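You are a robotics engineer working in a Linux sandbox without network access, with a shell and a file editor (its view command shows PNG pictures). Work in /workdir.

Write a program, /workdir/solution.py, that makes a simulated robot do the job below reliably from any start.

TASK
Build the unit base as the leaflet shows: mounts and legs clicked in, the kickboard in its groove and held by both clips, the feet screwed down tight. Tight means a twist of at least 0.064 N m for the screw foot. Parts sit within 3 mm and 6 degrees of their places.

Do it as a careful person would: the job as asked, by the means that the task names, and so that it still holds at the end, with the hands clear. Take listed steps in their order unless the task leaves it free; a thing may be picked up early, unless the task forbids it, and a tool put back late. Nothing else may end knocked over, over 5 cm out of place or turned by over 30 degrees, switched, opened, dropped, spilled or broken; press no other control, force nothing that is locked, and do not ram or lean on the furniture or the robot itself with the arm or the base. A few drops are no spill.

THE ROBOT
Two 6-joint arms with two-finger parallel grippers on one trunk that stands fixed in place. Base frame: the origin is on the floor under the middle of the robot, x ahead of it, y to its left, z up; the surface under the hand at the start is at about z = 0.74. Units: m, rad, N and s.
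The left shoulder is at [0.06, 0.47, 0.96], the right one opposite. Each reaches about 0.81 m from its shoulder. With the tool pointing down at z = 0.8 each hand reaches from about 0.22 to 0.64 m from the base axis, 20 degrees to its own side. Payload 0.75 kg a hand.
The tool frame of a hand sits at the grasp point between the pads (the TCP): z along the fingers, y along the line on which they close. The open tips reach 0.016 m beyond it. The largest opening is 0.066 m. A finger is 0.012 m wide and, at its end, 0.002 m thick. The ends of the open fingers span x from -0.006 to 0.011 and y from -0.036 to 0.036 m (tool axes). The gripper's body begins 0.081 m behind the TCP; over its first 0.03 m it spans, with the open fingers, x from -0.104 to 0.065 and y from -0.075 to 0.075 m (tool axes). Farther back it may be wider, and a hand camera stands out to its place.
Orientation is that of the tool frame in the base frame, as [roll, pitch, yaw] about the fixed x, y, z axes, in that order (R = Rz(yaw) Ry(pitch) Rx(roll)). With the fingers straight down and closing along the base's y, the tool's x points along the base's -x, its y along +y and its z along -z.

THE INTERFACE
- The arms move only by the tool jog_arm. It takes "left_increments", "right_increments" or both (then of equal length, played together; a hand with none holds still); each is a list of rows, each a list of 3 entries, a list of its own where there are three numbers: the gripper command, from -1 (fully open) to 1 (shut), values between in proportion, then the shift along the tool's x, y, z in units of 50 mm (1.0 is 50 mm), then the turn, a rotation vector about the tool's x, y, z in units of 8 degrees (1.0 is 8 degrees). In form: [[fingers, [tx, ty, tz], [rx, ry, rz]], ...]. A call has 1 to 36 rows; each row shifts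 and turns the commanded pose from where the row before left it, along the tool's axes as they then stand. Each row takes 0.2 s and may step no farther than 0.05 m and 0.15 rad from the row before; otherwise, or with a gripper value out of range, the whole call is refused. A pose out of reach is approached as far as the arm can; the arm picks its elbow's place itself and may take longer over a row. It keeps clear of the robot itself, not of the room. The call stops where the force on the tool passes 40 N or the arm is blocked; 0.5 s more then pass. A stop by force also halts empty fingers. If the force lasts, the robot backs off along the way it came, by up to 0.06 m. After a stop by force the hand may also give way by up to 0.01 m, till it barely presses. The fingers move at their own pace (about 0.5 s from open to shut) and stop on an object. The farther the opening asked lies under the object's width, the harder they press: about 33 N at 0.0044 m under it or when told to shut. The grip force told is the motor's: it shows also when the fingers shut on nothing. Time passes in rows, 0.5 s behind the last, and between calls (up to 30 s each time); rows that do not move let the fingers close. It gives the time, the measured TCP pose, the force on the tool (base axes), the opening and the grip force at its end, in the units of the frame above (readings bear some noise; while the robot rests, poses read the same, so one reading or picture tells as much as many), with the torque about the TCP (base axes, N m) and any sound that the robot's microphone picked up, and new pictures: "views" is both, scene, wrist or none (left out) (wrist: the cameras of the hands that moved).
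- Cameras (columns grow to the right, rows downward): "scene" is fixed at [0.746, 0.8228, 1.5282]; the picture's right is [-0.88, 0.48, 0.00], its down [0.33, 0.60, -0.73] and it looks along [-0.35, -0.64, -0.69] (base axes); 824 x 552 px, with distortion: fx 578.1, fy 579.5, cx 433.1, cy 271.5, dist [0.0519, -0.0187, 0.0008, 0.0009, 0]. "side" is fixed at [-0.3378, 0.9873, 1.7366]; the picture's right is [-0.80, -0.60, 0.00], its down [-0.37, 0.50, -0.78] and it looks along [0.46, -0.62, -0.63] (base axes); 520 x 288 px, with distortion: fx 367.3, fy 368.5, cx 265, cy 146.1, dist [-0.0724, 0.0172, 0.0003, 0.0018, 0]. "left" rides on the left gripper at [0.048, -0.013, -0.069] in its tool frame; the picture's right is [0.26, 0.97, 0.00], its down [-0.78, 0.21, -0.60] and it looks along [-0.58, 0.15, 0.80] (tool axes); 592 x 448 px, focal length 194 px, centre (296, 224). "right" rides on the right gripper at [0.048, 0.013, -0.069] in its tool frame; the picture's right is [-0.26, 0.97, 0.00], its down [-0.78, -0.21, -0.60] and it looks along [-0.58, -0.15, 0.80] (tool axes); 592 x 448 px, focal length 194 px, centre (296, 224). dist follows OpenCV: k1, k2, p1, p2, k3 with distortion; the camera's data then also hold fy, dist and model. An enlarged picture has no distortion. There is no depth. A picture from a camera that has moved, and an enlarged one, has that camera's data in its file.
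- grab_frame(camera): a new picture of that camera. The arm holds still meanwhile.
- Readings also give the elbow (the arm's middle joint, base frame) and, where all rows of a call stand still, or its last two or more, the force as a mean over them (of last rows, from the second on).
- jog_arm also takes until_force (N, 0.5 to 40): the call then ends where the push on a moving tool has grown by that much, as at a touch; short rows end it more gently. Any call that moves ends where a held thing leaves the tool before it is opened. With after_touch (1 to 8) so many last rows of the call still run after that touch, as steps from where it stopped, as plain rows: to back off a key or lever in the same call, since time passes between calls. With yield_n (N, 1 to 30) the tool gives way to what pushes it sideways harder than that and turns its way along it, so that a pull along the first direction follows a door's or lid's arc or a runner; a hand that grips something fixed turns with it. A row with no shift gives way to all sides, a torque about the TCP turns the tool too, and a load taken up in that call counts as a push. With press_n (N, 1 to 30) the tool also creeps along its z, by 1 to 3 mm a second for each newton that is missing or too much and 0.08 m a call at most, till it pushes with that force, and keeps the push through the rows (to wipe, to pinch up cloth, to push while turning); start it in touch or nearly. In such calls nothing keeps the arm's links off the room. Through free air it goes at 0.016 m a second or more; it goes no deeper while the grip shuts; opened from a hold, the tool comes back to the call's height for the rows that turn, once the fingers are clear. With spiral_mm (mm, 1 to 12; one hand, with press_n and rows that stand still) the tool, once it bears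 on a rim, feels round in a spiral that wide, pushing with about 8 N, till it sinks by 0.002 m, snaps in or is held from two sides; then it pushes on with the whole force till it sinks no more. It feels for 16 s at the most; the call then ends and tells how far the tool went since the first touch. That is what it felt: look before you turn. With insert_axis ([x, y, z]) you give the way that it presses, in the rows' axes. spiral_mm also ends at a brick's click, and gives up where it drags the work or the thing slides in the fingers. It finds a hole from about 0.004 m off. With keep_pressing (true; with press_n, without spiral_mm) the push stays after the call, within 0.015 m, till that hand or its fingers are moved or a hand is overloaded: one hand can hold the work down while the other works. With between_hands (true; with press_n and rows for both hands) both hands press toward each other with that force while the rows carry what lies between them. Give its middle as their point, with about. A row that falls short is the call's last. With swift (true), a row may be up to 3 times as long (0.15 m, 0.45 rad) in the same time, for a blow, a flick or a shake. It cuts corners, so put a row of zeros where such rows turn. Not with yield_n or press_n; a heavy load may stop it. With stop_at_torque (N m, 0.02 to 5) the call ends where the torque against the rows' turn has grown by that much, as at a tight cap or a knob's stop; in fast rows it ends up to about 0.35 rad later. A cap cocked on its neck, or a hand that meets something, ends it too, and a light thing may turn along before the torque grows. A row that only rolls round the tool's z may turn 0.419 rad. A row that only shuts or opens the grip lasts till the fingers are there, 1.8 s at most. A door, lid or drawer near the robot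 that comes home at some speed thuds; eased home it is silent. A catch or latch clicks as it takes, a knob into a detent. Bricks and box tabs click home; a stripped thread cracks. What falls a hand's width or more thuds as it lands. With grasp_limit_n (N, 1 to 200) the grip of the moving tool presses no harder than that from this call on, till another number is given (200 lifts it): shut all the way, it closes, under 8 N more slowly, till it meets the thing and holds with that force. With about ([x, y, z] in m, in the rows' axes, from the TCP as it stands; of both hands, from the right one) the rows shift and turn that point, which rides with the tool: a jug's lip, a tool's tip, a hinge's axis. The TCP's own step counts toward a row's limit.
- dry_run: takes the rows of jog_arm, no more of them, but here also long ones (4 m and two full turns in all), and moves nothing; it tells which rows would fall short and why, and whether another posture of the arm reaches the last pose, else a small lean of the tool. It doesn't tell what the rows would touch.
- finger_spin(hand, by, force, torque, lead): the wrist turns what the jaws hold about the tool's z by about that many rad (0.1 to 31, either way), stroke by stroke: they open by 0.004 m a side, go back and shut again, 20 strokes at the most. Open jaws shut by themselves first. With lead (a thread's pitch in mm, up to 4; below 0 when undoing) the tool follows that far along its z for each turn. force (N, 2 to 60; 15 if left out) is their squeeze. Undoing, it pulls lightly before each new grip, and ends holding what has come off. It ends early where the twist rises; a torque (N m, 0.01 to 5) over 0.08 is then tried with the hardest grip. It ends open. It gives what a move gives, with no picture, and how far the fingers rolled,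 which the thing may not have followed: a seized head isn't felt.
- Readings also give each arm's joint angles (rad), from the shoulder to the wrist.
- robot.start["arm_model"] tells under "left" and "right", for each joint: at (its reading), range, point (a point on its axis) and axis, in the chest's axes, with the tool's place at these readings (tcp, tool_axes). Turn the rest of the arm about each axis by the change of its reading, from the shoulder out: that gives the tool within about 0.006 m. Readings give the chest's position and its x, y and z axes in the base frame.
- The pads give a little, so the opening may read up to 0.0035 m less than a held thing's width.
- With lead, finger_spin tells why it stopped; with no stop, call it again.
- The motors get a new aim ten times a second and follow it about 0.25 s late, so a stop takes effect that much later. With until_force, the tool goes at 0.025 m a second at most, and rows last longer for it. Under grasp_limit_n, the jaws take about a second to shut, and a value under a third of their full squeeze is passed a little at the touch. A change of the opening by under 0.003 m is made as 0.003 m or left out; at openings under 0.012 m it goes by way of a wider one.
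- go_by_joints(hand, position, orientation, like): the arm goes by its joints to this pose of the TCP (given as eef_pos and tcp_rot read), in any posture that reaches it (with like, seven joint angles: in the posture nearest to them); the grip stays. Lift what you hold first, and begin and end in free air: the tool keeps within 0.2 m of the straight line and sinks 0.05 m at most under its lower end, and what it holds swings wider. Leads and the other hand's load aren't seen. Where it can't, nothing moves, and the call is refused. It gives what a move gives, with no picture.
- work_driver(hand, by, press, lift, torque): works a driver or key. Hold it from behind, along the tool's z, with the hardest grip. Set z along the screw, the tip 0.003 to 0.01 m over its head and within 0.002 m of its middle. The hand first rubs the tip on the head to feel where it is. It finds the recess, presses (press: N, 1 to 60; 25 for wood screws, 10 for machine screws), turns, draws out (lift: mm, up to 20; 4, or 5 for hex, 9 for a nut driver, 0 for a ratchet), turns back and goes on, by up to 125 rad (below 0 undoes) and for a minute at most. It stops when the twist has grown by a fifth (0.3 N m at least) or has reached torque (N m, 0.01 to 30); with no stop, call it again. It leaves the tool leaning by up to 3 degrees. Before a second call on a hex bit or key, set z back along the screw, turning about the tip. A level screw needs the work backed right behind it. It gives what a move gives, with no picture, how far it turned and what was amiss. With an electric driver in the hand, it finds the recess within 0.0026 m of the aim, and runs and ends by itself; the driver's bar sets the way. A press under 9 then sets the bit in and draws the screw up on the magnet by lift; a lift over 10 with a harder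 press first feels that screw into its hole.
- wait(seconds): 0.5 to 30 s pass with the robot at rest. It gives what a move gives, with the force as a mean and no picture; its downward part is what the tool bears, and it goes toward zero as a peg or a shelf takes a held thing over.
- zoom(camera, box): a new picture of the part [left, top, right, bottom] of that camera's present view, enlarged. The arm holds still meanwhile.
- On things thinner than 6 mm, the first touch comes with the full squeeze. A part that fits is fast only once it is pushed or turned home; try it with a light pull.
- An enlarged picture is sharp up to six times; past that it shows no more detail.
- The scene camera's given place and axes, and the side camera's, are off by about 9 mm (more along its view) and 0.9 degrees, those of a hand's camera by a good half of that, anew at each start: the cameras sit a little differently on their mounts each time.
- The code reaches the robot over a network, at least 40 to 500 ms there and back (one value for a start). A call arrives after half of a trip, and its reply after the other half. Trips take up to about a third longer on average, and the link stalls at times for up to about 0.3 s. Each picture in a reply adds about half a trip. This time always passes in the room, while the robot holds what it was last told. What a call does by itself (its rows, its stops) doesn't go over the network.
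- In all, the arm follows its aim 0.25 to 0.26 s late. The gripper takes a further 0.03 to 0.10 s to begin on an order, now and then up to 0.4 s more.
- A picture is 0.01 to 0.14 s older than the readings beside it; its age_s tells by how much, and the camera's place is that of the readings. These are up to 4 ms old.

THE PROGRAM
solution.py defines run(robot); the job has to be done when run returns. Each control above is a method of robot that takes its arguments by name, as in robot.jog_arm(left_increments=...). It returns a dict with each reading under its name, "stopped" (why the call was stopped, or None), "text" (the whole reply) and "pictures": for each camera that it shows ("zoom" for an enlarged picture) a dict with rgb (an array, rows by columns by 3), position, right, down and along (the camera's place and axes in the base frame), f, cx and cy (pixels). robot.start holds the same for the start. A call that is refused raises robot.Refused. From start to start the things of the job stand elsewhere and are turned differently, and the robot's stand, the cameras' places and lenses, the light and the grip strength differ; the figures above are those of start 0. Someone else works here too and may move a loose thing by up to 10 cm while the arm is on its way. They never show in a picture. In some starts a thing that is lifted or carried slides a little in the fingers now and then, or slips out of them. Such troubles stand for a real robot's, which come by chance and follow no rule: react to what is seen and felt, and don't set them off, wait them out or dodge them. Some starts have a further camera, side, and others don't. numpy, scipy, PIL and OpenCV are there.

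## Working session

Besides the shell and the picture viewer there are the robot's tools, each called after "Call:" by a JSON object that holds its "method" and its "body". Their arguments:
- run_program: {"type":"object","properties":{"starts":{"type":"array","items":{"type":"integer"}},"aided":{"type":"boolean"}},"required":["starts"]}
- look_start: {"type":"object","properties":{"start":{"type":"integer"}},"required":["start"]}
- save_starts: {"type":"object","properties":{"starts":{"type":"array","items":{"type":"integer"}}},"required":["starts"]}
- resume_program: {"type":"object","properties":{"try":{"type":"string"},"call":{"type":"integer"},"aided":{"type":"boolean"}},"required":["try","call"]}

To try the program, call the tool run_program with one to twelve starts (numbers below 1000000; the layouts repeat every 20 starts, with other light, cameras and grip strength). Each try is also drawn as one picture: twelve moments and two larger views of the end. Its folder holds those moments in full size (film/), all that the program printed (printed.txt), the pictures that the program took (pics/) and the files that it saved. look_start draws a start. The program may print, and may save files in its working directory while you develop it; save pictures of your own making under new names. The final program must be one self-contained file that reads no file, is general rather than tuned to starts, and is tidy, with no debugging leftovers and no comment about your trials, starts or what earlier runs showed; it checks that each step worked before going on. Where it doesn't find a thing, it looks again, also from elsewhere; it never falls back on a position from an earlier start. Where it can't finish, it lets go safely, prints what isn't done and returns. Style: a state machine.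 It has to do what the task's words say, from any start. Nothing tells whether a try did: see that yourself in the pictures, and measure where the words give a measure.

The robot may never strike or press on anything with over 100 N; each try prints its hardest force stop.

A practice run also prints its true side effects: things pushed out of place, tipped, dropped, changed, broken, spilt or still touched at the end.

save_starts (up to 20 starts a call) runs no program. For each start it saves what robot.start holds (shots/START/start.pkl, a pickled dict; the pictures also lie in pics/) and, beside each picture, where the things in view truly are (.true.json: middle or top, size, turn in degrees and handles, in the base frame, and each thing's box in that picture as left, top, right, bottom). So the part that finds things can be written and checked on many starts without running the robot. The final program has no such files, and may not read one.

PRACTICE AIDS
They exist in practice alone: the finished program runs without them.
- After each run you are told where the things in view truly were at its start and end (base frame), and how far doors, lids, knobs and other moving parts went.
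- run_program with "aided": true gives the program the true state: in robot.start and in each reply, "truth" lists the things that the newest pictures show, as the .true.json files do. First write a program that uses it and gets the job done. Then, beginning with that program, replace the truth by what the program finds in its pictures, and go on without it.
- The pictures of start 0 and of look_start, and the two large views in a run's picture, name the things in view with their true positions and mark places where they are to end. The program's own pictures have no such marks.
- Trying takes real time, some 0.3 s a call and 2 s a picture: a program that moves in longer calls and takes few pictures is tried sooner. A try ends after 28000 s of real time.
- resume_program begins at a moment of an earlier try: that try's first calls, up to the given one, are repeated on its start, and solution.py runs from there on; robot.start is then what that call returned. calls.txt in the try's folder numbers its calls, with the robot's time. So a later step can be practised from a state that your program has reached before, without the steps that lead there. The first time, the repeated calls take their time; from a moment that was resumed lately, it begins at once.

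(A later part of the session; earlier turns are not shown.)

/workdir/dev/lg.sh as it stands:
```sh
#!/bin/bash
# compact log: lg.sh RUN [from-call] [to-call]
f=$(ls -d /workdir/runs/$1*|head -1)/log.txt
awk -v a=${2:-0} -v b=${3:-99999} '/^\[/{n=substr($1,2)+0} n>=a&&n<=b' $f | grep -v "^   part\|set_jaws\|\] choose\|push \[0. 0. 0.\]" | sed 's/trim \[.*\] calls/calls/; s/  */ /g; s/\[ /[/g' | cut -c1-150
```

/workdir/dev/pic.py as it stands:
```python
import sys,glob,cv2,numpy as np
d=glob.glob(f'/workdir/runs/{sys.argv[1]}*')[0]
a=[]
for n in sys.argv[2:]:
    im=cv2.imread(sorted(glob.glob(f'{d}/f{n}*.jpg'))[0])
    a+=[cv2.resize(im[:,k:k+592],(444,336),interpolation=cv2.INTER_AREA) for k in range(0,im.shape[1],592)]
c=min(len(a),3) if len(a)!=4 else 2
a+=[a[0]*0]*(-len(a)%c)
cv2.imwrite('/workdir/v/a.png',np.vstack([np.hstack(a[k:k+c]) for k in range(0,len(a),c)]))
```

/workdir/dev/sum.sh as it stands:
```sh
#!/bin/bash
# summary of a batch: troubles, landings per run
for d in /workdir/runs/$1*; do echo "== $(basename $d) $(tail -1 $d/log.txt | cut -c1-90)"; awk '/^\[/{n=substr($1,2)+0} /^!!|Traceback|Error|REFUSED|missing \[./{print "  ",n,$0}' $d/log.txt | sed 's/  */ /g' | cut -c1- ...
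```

Call:
{"method": "run_program", "body": {"starts": [401,402,406,407,419,415]}}

```text
start 401: the program ran to its end; ended at 3230 s after 1655 calls; force stops 0; side effects: none; picture: runs/047_start401/film.png
truly, at the start (base frame, m): unit floor middle [0.385, 0.063, 0.749], turned -91.0 degrees; kickboard middle [0.453, 0.26, 0.789], turned 178.0 degrees; kickboard clip middle [0.3, 0.536, 0.748], turned -142.0 degrees; kickboard clip middle [0.323, 0.341, 0.748], turned -69.0 degrees; leg mount middle [0.382, 0.565, 0.757], turned -101.0 degrees; unit leg middle [0.23, -0.166, 0.758], turned -132.0 degrees; screw foot middle [0.608, -0.077, 0.758], turned 27.0 degrees; leg mount middle [0.417, 0.374, 0.764], turned -90.0 degrees; unit leg middle [0.335, -0.148, 0.758], turned -44.0 degrees; screw foot middle [0.635, -0.211, 0.758], turned -168.0 degrees; leg mount middle [0.504, 0.567, 0.757], turned -22.0 degrees; unit leg middle [0.436, -0.136, 0.782], turned -87.0 degrees; screw foot middle [0.293, -0.313, 0.758], turned -65.0 degrees; leg mount middle [0.503, 0.374, 0.764], turned -90.0 degrees; unit leg middle [0.5, -0.154, 0.782], turned -88.0 degrees; screw foot middle [0.488, -0.432, 0.758], turned -129.0 degrees
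truly, at the end (base frame, m): unit floor middle [0.331, -0.013, 0.749], turned -94.0 degrees; kickboard middle [0.224, -0.005, 0.797], turned -94.0 degrees; kickboard clip middle [0.25, -0.107, 0.822], turned -94.0 degrees; kickboard clip middle [0.263, 0.093, 0.822], turned -94.0 degrees; leg mount middle [0.27, 0.092, 0.765], turned -163.0 degrees; unit leg middle [0.428, 0.081, 0.805], turned -172.0 degrees; screw foot middle [0.428, 0.081, 0.845], turned 48.0 degrees; leg mount middle [0.414, -0.119, 0.765], turned -34.0 degrees; unit leg middle [0.27, 0.092, 0.805], turned -83.0 degrees; screw foot middle [0.27, 0.092, 0.845], turned -124.0 degrees; leg mount middle [0.257, -0.108, 0.765], turned -101.0 degrees; unit leg middle [0.414, -0.119, 0.805], turned -84.0 degrees; screw foot middle [0.257, -0.108, 0.845], turned -52.0 degrees; leg mount middle [0.428, 0.081, 0.765], turned -119.0 degrees; unit leg middle [0.257, -0.108, 0.805], turned -74.0 degrees; screw foot middle [0.414, -0.119, 0.845], turned -94.0 degrees
done 15/15 troubles 2 calls 1655 t 3230 real 3533 cpu 146

start 402: the program ran to its end; ended at 2814 s after 1627 calls; force stops 0; side effects: none; picture: runs/047_start402/film.png
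truly, at the start (base frame, m): unit floor middle [0.51, -0.053, 0.749], turned -87.0 degrees; kickboard middle [0.411, 0.158, 0.789], turned 175.0 degrees; kickboard clip middle [0.354, 0.409, 0.748], turned -166.0 degrees; kickboard clip middle [0.374, 0.302, 0.748], turned 162.0 degrees; leg mount middle [0.455, 0.343, 0.764], turned -92.0 degrees; unit leg middle [0.317, -0.246, 0.782], turned -95.0 degrees; screw foot middle [0.283, -0.484, 0.758], turned 23.0 degrees; leg mount middle [0.453, 0.257, 0.764], turned -92.0 degrees; unit leg middle [0.317, -0.167, 0.782], turned -87.0 degrees; screw foot middle [0.467, -0.557, 0.758], turned -163.0 degrees; leg mount middle [0.593, 0.461, 0.757], turned -143.0 degrees; unit leg middle [0.443, -0.276, 0.758], turned 151.0 degrees; screw foot middle [0.304, -0.336, 0.758], turned 10.0 degrees; leg mount middle [0.62, 0.159, 0.757], turned -110.0 degrees; unit leg middle [0.641, -0.298, 0.758], turned 103.0 degrees; screw foot middle [0.561, -0.325, 0.759], turned 142.0 degrees
truly, at the end (base frame, m): unit floor middle [0.35, -0.036, 0.749], turned -87.0 degrees; kickboard middle [0.243, -0.042, 0.797], turned -87.0 degrees; kickboard clip middle [0.281, -0.14, 0.822], turned -86.0 degrees; kickboard clip middle [0.27, 0.059, 0.822], turned -86.0 degrees; leg mount middle [0.446, -0.131, 0.765], turned 151.0 degrees; unit leg middle [0.288, -0.14, 0.805], turned -94.0 degrees; screw foot middle [0.435, 0.069, 0.845], turned -40.0 degrees; leg mount middle [0.288, -0.14, 0.765], turned -128.0 degrees; unit leg middle [0.446, -0.131, 0.805], turned -143.0 degrees; screw foot middle [0.288, -0.14, 0.845], turned -110.0 degrees; leg mount middle [0.277, 0.06, 0.765], turned 166.0 degrees; unit leg middle [0.435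, 0.069, 0.805], turned -29.0 degrees; screw foot middle [0.277, 0.06, 0.845], turned -53.0 degrees; leg mount middle [0.435, 0.069, 0.765], turned -16.0 degrees; unit leg middle [0.277, 0.06, 0.805], turned -92.0 degrees; screw foot middle [0.446, -0.131, 0.845], turned 101.0 degrees
done 15/15 troubles 0 calls 1627 t 2814 real 3172 cpu 138

start 406: the program ran to its end; ended at 2673 s after 1557 calls; force stops 0; side effects: none; picture: runs/047_start406/film.png
truly, at the start (base frame, m): unit floor middle [0.4, 0.016, 0.749], turned -91.0 degrees; kickboard middle [0.413, 0.223, 0.789], turned 177.0 degrees; kickboard clip middle [0.301, 0.475, 0.748], turned -61.0 degrees; kickboard clip middle [0.294, 0.34, 0.748], turned 1.0 degrees; leg mount middle [0.392, 0.413, 0.764], turned -89.0 degrees; unit leg middle [0.212, -0.17, 0.782], turned -98.0 degrees; screw foot middle [0.238, -0.337, 0.758], turned -152.0 degrees; leg mount middle [0.392, 0.327, 0.764], turned -89.0 degrees; unit leg middle [0.345, -0.199, 0.758], turned 11.0 degrees; screw foot middle [0.383, -0.53, 0.758], turned -52.0 degrees; leg mount middle [0.482, 0.548, 0.757], turned -60.0 degrees; unit leg middle [0.488, -0.211, 0.758], turned 167.0 degrees; screw foot middle [0.46, -0.312, 0.762], turned -91.0 degrees; leg mount middle [0.59, 0.314, 0.757], turned 62.0 degrees; unit leg middle [0.586, -0.145, 0.758], turned -96.0 degrees; screw foot middle [0.628, -0.409, 0.758], turned 35.0 degrees
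truly, at the end (base frame, m): unit floor middle [0.371, 0.003, 0.749], turned -91.0 degrees; kickboard middle [0.264, 0.007, 0.797], turned -91.0 degrees; kickboard clip middle [0.298, 0.105, 0.822], turned -93.0 degrees; kickboard clip middle [0.294, -0.095, 0.822], turned -93.0 degrees; leg mount middle [0.306, 0.105, 0.765], turned -121.0 degrees; unit leg middle [0.301, -0.095, 0.805], turned -50.0 degrees; screw foot middle [0.464, 0.101, 0.845], turned 15.0 degrees; leg mount middle [0.301, -0.095, 0.765], turned -81.0 degrees; unit leg middle [0.464, 0.101, 0.805], turned -59.0 degrees; screw foot middle [0.301, -0.095, 0.845], turned 0.0 degrees; leg mount middle [0.464, 0.101, 0.765], turned -114.0 degrees; unit leg middle [0.306, 0.105, 0.805], turned 174.0 degrees; screw foot middle [0.459, -0.099, 0.845], turned -69.0 degrees; leg mount middle [0.459, -0.099, 0.765], turned -30.0 degrees; unit leg middle [0.459, -0.099, 0.805], turned -1.0 degrees; screw foot middle [0.306, 0.105, 0.845], turned 65.0 degrees
done 15/15 troubles 1 calls 1557 t 2673 real 3113 cpu 142

start 407: the program ran to its end; ended at 3492 s after 1749 calls; force stops 0; side effects: none; picture: runs/047_start407/film.png
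truly, at the start (base frame, m): unit floor middle [0.435, 0.013, 0.749], turned -91.0 degrees; kickboard middle [0.417, 0.217, 0.789], turned 175.0 degrees; kickboard clip middle [0.285, 0.494, 0.748], turned 102.0 degrees; kickboard clip middle [0.339, 0.403, 0.748], turned -36.0 degrees; leg mount middle [0.468, 0.422, 0.764], turned -94.0 degrees; unit leg middle [0.292, -0.263, 0.758], turned 84.0 degrees; screw foot middle [0.317, -0.387, 0.758], turned 64.0 degrees; leg mount middle [0.462, 0.336, 0.764], turned -94.0 degrees; unit leg middle [0.358, -0.233, 0.758], turned 79.0 degrees; screw foot middle [0.426, -0.508, 0.758], turned 158.0 degrees; leg mount middle [0.672, 0.268, 0.757], turned 54.0 degrees; unit leg middle [0.43, -0.2, 0.782], turned -75.0 degrees; screw foot middle [0.631, -0.358, 0.758], turned -122.0 degrees; leg mount middle [0.548, 0.33, 0.764], turned -94.0 degrees; unit leg middle [0.624, -0.166, 0.758], turned -132.0 degrees; screw foot middle [0.509, -0.186, 0.758], turned 103.0 degrees
truly, at the end (base frame, m): unit floor middle [0.363, 0.023, 0.749], turned -97.0 degrees; kickboard middle [0.257, 0.038, 0.797], turned -97.0 degrees; kickboard clip middle [0.276, -0.067, 0.822], turned -98.0 degrees; kickboard clip middle [0.302, 0.133, 0.822], turned -99.0 degrees; leg mount middle [0.283, -0.067, 0.765], turned -110.0 degrees; unit leg middle [0.309, 0.131, 0.805], turned -100.0 degrees; screw foot middle [0.466, 0.111, 0.845], turned 155.0 degrees; leg mount middle [0.466, 0.111, 0.765], turned -69.0 degrees; unit leg middle [0.44, -0.088, 0.805], turned 159.0 degrees; screw foot middle [0.44, -0.088, 0.845], turned -154.0 degrees; leg mount middle [0.44, -0.088, 0.765], turned 14.0 degrees; unit leg middle [0.283, -0.067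, 0.805], turned -67.0 degrees; screw foot middle [0.309, 0.131, 0.845], turned -110.0 degrees; leg mount middle [0.309, 0.131, 0.765], turned -136.0 degrees; unit leg middle [0.466, 0.111, 0.805], turned -49.0 degrees; screw foot middle [0.283, -0.067, 0.845], turned 116.0 degrees
done 15/15 troubles 2 calls 1749 t 3492 real 3754 cpu 151

start 419: the program ran to its end; ended at 2585 s after 1504 calls; force stops 0; side effects: none; picture: runs/047_start419/film.png
truly, at the start (base frame, m): unit floor middle [0.477, 0.108, 0.749], turned -96.0 degrees; kickboard middle [0.42, 0.319, 0.789], turned 179.0 degrees; kickboard clip middle [0.404, 0.607, 0.748], turned 147.0 degrees; kickboard clip middle [0.28, 0.439, 0.748], turned -86.0 degrees; leg mount middle [0.623, 0.602, 0.757], turned 87.0 degrees; unit leg middle [0.311, -0.126, 0.758], turned -73.0 degrees; screw foot middle [0.502, -0.421, 0.758], turned -160.0 degrees; leg mount middle [0.458, 0.418, 0.764], turned -98.0 degrees; unit leg middle [0.38, -0.129, 0.782], turned -114.0 degrees; screw foot middle [0.562, -0.329, 0.758], turned -84.0 degrees; leg mount middle [0.555, 0.492, 0.764], turned -98.0 degrees; unit leg middle [0.454, -0.139, 0.782], turned -93.0 degrees; screw foot middle [0.502, -0.218, 0.762], turned -89.0 degrees; leg mount middle [0.543, 0.407, 0.764], turned -98.0 degrees; unit leg middle [0.605, -0.177, 0.758], turned 6.0 degrees; screw foot middle [0.317, -0.217, 0.758], turned 81.0 degrees
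truly, at the end (base frame, m): unit floor middle [0.347, 0.021, 0.749], turned -93.0 degrees; kickboard middle [0.239, 0.027, 0.797], turned -93.0 degrees; kickboard clip middle [0.276, 0.125, 0.822], turned -94.0 degrees; kickboard clip middle [0.268, -0.076, 0.822], turned -94.0 degrees; leg mount middle [0.432, -0.083, 0.765], turned 28.0 degrees; unit leg middle [0.441, 0.116, 0.805], turned -67.0 degrees; screw foot middle [0.275, -0.076, 0.845], turned -115.0 degrees; leg mount middle [0.275, -0.076, 0.765], turned -154.0 degrees; unit leg middle [0.432, -0.083, 0.805], turned -140.0 degrees; screw foot middle [0.441, 0.116, 0.845], turned -13.0 degrees; leg mount middle [0.284, 0.124, 0.765], turned -135.0 degrees; unit leg middle [0.275, -0.076, 0.805], turned -81.0 degrees; screw foot middle [0.284, 0.124, 0.845], turned -77.0 degrees; leg mount middle [0.441, 0.116, 0.765], turned -132.0 degrees; unit leg middle [0.284, 0.124, 0.805], turned -178.0 degrees; screw foot middle [0.432, -0.083, 0.845], turned 80.0 degrees
done 15/15 troubles 1 calls 1504 t 2585 real 2946 cpu 143

start 415: the program ran to its end; ended at 2484 s after 1435 calls; force stops 0; side effects: none; picture: runs/047_start415/film.png
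truly, at the start (base frame, m): unit floor middle [0.412, 0.004, 0.749], turned -94.0 degrees; kickboard middle [0.46, 0.213, 0.789], turned -179.0 degrees; kickboard clip middle [0.294, 0.397, 0.748], turned -164.0 degrees; kickboard clip middle [0.322, 0.289, 0.748], turned -24.0 degrees; leg mount middle [0.424, 0.408, 0.757], turned 78.0 degrees; unit leg middle [0.289, -0.205, 0.782], turned -90.0 degrees; screw foot middle [0.377, -0.285, 0.758], turned 75.0 degrees; leg mount middle [0.559, 0.328, 0.764], turned -99.0 degrees; unit leg middle [0.373, -0.201, 0.782], turned -97.0 degrees; screw foot middle [0.273, -0.306, 0.758], turned -94.0 degrees; leg mount middle [0.658, 0.399, 0.764], turned -99.0 degrees; unit leg middle [0.452, -0.226, 0.782], turned -97.0 degrees; screw foot middle [0.642, -0.245, 0.758], turned 68.0 degrees; leg mount middle [0.644, 0.314, 0.764], turned -99.0 degrees; unit leg middle [0.535, -0.215, 0.758], turned 15.0 degrees; screw foot middle [0.604, -0.348, 0.758], turned -81.0 degrees
truly, at the end (base frame, m): unit floor middle [0.37, 0.009, 0.749], turned -92.0 degrees; kickboard middle [0.263, 0.012, 0.797], turned -92.0 degrees; kickboard clip middle [0.292, -0.089, 0.822], turned -91.0 degrees; kickboard clip middle [0.299, 0.112, 0.822], turned -91.0 degrees; leg mount middle [0.457, -0.094, 0.765], turned 33.0 degrees; unit leg middle [0.305, 0.111, 0.805], turned -118.0 degrees; screw foot middle [0.299, -0.088, 0.845], turned 109.0 degrees; leg mount middle [0.305, 0.111, 0.765], turned -115.0 degrees; unit leg middle [0.299, -0.088, 0.805], turned -82.0 degrees; screw foot middle [0.463, 0.106, 0.845], turned 4.0 degrees; leg mount middle [0.463, 0.106, 0.765], turned -98.0 degrees; unit leg middle [0.457, -0.094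, 0.805], turned -80.0 degrees; screw foot middle [0.305, 0.111, 0.845], turned 115.0 degrees; leg mount middle [0.299, -0.088, 0.765], turned -144.0 degrees; unit leg middle [0.463, 0.106, 0.805], turned -159.0 degrees; screw foot middle [0.457, -0.094, 0.845], turned -50.0 degrees
done 15/15 troubles 0 calls 1435 t 2484 real 2833 cpu 133
```

```bash
cd /workdir; bash dev/sum.sh 047
```

```text
== 047_start401 done 15/15 troubles 2 calls 1655 t 3230 real 3533 cpu 146
 101 missing []
 774 !! check: the floor board is not where it was
 811 !! check: the kickboard is not in its seat
 854 missing []
== 047_start402 done 15/15 troubles 0 calls 1627 t 2814 real 3172 cpu 138
 98 missing []
== 047_start406 done 15/15 troubles 1 calls 1557 t 2673 real 3113 cpu 142
 99 missing []
 227 !! pick: the mount is not under the hand
 241 missing []
== 047_start407 done 15/15 troubles 2 calls 1749 t 3492 real 3754 cpu 151
 98 missing []
 963 !! check: the clip is not in its seat
 979 !! examine: the clip is not where it was
 993 missing ['clip']
 1008 missing ['clip']
== 047_start415 done 15/15 troubles 0 calls 1435 t 2484 real 2833 cpu 133
 98 missing []
== 047_start419 done 15/15 troubles 1 calls 1504 t 2585 real 2946 cpu 143
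 98 missing []
 810 !! pick: the clip is not under the hand
 824 missing []
```

```bash
cd /workdir && bash dev/lg.sh 047_start407 925 1130 | grep -v "find_floor_floor" | cut -c1-140 | awk '!/carry_(leg|mount|foot|clip)/ || ++k%11==1' | head -130; echo; bash dev/lg.sh 047_start401 715 775 | cut -c1-140 | head -50
```

```text
[926 t1873 r2033 c116] pick left clip at [347. 405. 740.] tilt 0 lean 0/0 w 0.041 -> seat[-100. -68. 56.]
 fit f0932_61_pick_clip 149 0.99 d [-0.1 -0. -0.1] [-0.2 0.1 0.3]
 settle [-0.05 0.21 -0.9 ] calls 4
 reach [0.32 -0.07 -0.23] calls 1
[940 t1904 r2055 c116] carry left clip at [347. 405. 740.] tilt 0 lean 0/0 w 0.041 -> seat[-100. -68. 56.]
 fit f0944_62_carry_clip 198 0.99 d [-0. -0.4 0.2] [-0.2 0.2 -0.5]
 fit f0945_73_carry_floor 21 0.95 d [-0.4 0.1 -0.1] [0. 0. 0.1]
 fit f0946_74_carry_leg 206 0.99 d [0.1 -0.2 -0.4] [0. -0. 0.]
[946 t1911 r2066 c116] insert 
 settle [-0.03 -1.12 -0.59] calls 6
 height 22.4 xy [-0.6 0.6] F [1.1 -0.1 1.4]
[954 t1930 r2082 c117] hook_in 
 height 16.9 xy [-0.3 -0.7] F [0.8 -0.9 2.1]
[959 t1937 r2091 c117] release 
[963 t1943 r2096 c117] check 
 fit f0969_75_check_floor 57 1.00 d [-0.1 -0.2 0. ] [0. 0. -0.1]
 fit f0969_76_check_clip 0 0.00 d [-0. -0. 0.] [-0. -0. 0.]
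 fit f0969_77_check_clip 0 0.00 d [-0. 0. 0.] [-0. -0. 0.]
 fit f0969_78_check_clip 79 0.75 d [12.9 -9.7 -11.1] [-0.1 7.5 -6.9]
 fit f0969_79_check_clip 57 0.75 d [3.7 -3. -5.8] [-7.2 -1.4 -4.4]
 fit f0969_80_check_clip 65 0.88 d [-3.1 1.3 -5.1] [-11. -1.2 10.3]
!! check: the clip is not in its seat
[969 t1952 r2103 c117] recover 
[973 t1961 r2109 c117] find_floor 
 floor [370.2 22.6 758. ] -97.5
[979 t1975 r2119 c118] examine left clip at [315. 134. 838.] tilt 11 lean 11/0 w 0.041 -> seat[-100. -68. 56.]
 fit f0986_84_examine_clip 137 0.40 d [0.5 1. -7.1] [-11.5 1.5 -2.8]
 fit f0986_85_examine_clip 86 0.26 d [3.6 -3.1 1. ] [14.9 9.3 -15.6]
 fit f0986_86_examine_clip 112 0.32 d [-2. 0.6 -5.8] [-13. -6.8 2.9]
!! examine: the clip is not where it was
[986 t1987 r2128 c118] recover 
[990 t1996 r2134 c118] find_floor 
 floor [370.1 23. 758. ] -97.4
[993 t2003 r2139 c118] survey 
 missing ['clip']
[1008 t2035 r2165 c121] survey 
 missing ['clip']
[1070 t2177 r2275 c130] search_seats 
 fit f1074_88_search_seats_floor 110 0.99 d [0.3 0.1 0.1] [-0. -0. -0.]
 fit f1074_89_search_seats_clip 32 1.00 d [-0.1 -0.5 -0.3] [0. 0.1 -1.3]
[1074 t2192 r2286 c130] check 
 fit f1078_90_check_floor 81 0.99 d [-0.2 -0.2 -0.2] [-0. 0. -0.]
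 fit f1078_91_check_clip 25 1.00 d [-0.2 -0.3 0. ] [-0. -0.1 0.8]
 fit f1086_92_check_floor 54 1.00 d [0.3 0.4 0.1] [0. -0. -0.]
 fit f1086_93_check_clip 59 1.00 d [-0.3 -0.4 -0.2] [-0.1 -0.1 0.2]
[1086 t2208 r2301 c131] examine left clip at [282. 489. 741.] tilt 0 lean 9/9 w 0.041 -> seat[100. -68. 56.]
 fit f1095_94_examine_clip 478 1.00 d [0. -0.1 -0.2] [0.3 0.3 -0. ]
[1095 t2227 r2315 c132] pick left clip at [282. 489. 740.] tilt 0 lean 10/10 w 0.041 -> seat[100. -68. 57.]
 fit f1101_95_pick_clip 203 0.99 d [0.2 -0.4 -0. ] [0.4 -0.3 -0. ]
 settle [-0.06 0.46 0.8 ] calls 2
 reach [-0.15 -0.96 0.65] calls 1
[1107 t2253 r2335 c132] carry left clip at [282. 489. 740.] tilt 0 lean 10/10 w 0.041 -> seat[100. -68. 57.]
 fit f1111_06_carry_clip 42 0.21 d [1.3 5.1 -9.3] [-3. 2.2 -3.5]
 fit f1112_07_carry_floor 24 1.00 d [0.4 0. 0. ] [0. -0. -0.1]
[1113 t2265 r2351 c133] insert 
 settle [0.57 -0.17 0.33] calls 6
 height 22.7 xy [0.2 0.7] F [0.2 0. 2.3]
[1121 t2284 r2369 c133] hook_in 
 height 14.8 xy [-0. 0.1] F [1.2 -3.8 1.5]
[1126 t2292 r2380 c133] release 
[1130 t2298 r2386 c133] check 
 fit f1136_09_check_floor 38 1.00 d [-0.5 0. -0.2] [-0. 0. 0.2]
 fit f1136_10_check_clip 23 1.00 d [-0.1 -0.6 0. ] [0.2 0. -0.4]
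 fit f1143_11_check_floor 86 0.99 d [0.5 -0.5 -0.1] [-0. 0. -0.1]
 fit f1143_12_check_clip 69 1.00 d [0.4 -0.1 -0.9] [-0.3 0.1 0. ]

[719 t1442 r1587 c110] find_floor 
 fit f0724_00_find_floor_floor 102 0.99 d [1.9 3.3 -0.2] [-0. -0. -1.8]
 floor [349.2 23.1 758. ] -93.3
[724 t1456 r1602 c110] examine left kickboard at [461. 264. 744.] tilt 0 lean 0/0 w 0.016 -> seat[0. -112. -5.]
 fit f0731_01_examine_kickboard 395 0.93 d [-0. -0.2 -0.3] [-0.1 0.1 -0. ]
[731 t1468 r1614 c111] pick left kickboard at [461. 264. 744.] tilt 0 lean 0/0 w 0.016 -> seat[0. -112. -5.]
 fit f0737_02_pick_kickboard 177 1.00 d [0.7 0.3 -0.5] [-0. 0.2 0. ]
 settle [0.16 -0.09 0.93] calls 3
 reach [0.53 1.32 0.87] calls 1
[744 t1492 r1638 c111] carry left kickboard at [461. 264. 743.] tilt 0 lean 0/0 w 0.016 -> seat[0. -112. -5.]
 fit f0749_03_carry_kickboard 108 1.00 d [-0. 0.1 2. ] [-0. 0.1 0.1]
 fit f0750_04_carry_floor 0 0.00 d [0. 0. 0.] [0. 0. 0.]
 fit f0751_05_carry_mount 0 0.00 d [0. 0. -0.] [0. 0. 0.]
[751 t1503 r1657 c112] slot_in 
 settle [0.21 -0.63 0.16] calls 6
 height 3.9 xy [0.6 4.6] F [-1.9 1.5 8.5]
 height 0.1 xy [1.8 -0.4] F [-4.8 7.5 0.2]
[766 t1533 r1699 c112] true_up 
[770 t1538 r1706 c112] release 
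[774 t1544 r1713 c112] check 
 fit f0781_06_check_floor 86 0.33 d [-2.7 0.9 0. ] [-0.1 0.1 -0.3]
 fit f0781_07_check_floor 89 0.34 d [-7.1 1.4 -0.1] [-0. -0. -0.3]
 fit f0781_08_check_floor 41 0.23 d [-2.5 0.2 0.1] [0. 0.1 0. ]
 fit f0781_09_check_kickboard 226 0.98 d [-1.7 1.2 -0.8] [0.2 0. -0.3]
 fit f0792_10_check_floor 104 0.39 d [0.4 0.9 -0.2] [-0. -0. -0.3]
 fit f0792_11_check_floor 84 0.31 d [3.1 2.4 -0.6] [-0.3 0.1 3.2]
 fit f0792_12_check_floor 31 0.25 d [-0.2 0.2 0. ] [0. 0.1 -0.1]
 fit f0792_13_check_kickboard 393 0.96 d [-1.5 1. -0.8] [0. -0. -0.3]
 fit f0804_14_check_floor 125 0.33 d [-2.3 0.8 0.1] [-0.1 0.1 -0.3]
 fit f0804_15_check_floor 127 0.31 d [-7.2 1.6 -0.2] [-0.1 0. -0.3]
 fit f0804_16_check_floor 56 0.24 d [-2.8 0.4 -0. ] [0. 0.1 -0. ]
 fit f0804_17_check_kickboard 453 0.94 d [-1.7 1. -0.9] [0.1 -0. -0.3]
!! check: the floor board is not where it was
```

```bash
cd /workdir && bash dev/lg.sh 047_start401 775 935 | grep -E "^\[|floor \[|!!|height|part kick" | cut -c1-140 | head -50; python3 dev/pic.py 047_start407 0969_76 0969_80 1074_89; cp v/a.png v/b.png; python3 dev/pic.py 047_start401 0749_03 0750_04 0751_05; python3 -c "
import cv2,numpy as np
cv2.imwrite('v/a.png',np.vstack([cv2.imread('v/b.png'),cv2.imread('v/a.png')]))"
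```

```text
[804 t1594 r1755 c114] recover 
[808 t1605 r1762 c114] find_floor 
 floor [347.6 -20.7 758. ] -93.7
[811 t1613 r1769 c114] check 
!! check: the kickboard is not in its seat
[843 t1678 r1817 c117] recover 
[848 t1692 r1825 c117] find_floor 
 floor [347.6 -20.6 758. ] -93.7
[854 t1706 r1835 c118] survey 
[886 t1786 r1896 c125] examine left kickboard at [238. 31. 753.] tilt 0 lean 10/10 w 0.016 -> seat[-0. -112. -5.]
[892 t1804 r1907 c126] pick right kickboard at [238. 31. 752.] tilt 0 lean 0/0 w 0.016 -> seat[0. -112. -5.]
[906 t1838 r1931 c126] carry right kickboard at [240. 31. 752.] tilt 1 lean 1/0 w 0.016 -> seat[0. -112. -5.]
[913 t1846 r1942 c126] slot_in 
 height 2.7 xy [-1.3 3. ] F [0. -0.4 6.8]
 height 0.3 xy [-2.3 -0.1] F [-6. -8.7 0.5]
[925 t1869 r1966 c126] true_up 
[929 t1873 r1971 c126] release 
[933 t1879 r1977 c126] check 
```

View /workdir/v/a.png

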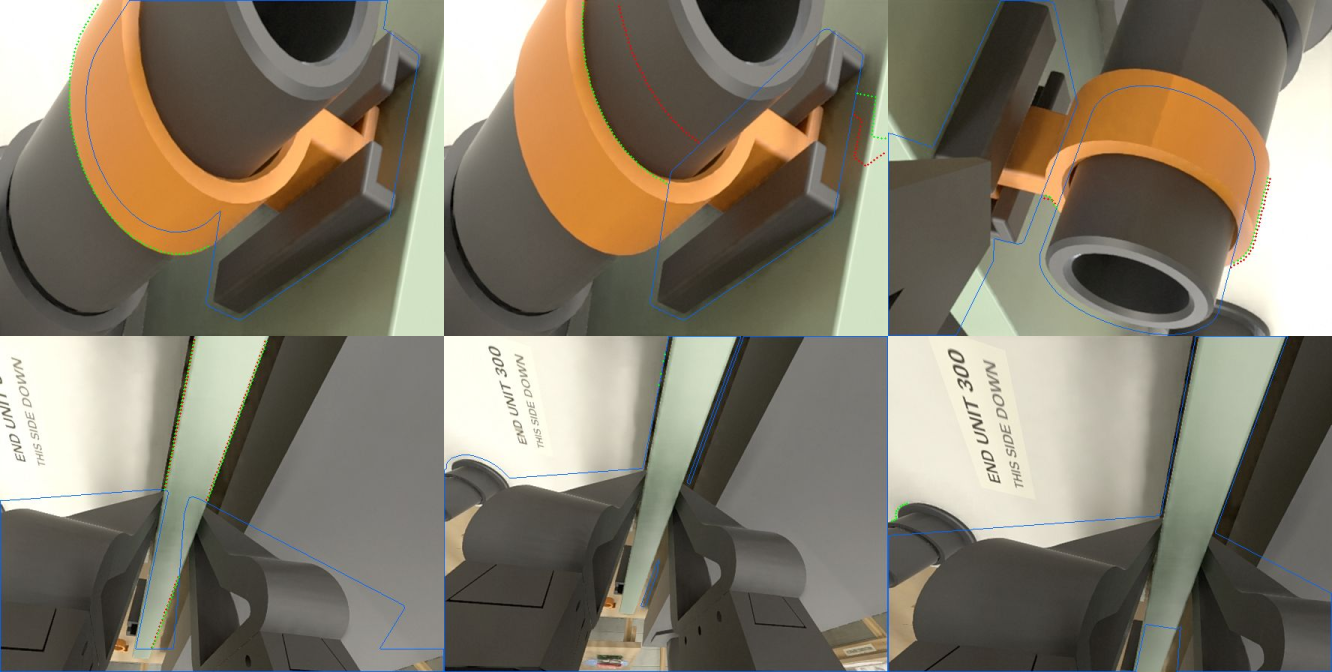

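```bash
cd /workdir && ls && wc -l src/*.py && cat solution.py | head -5 && cat build.py
```

```text
__pycache__
build.py
dev
ex.py
ex2.py
kin.py
lay.py
mont.py
old
pics
plot.py
prog.py
runs
shots
sil.py
solution.py
src
st
start0
tst.py
v
vis.py
   104 src/a_head.py
   120 src/b_parts.py
   271 src/c_arm.py
   123 src/d_space.py
   382 src/e_view.py
   206 src/f_find.py
   309 src/g_plan.py
   215 src/h_robot.py
   641 src/k_builder.py
  2371 total
import sys; sys.path.insert(0,'/workdir')
from dev.wrap import run
import glob,sys
src=''.join(open(f).read() for f in sorted(glob.glob('/workdir/src/*.py')))
open('/workdir/prog.py','w').write(src)
if 'final' in sys.argv: open('/workdir/solution.py','w').write(src)
```

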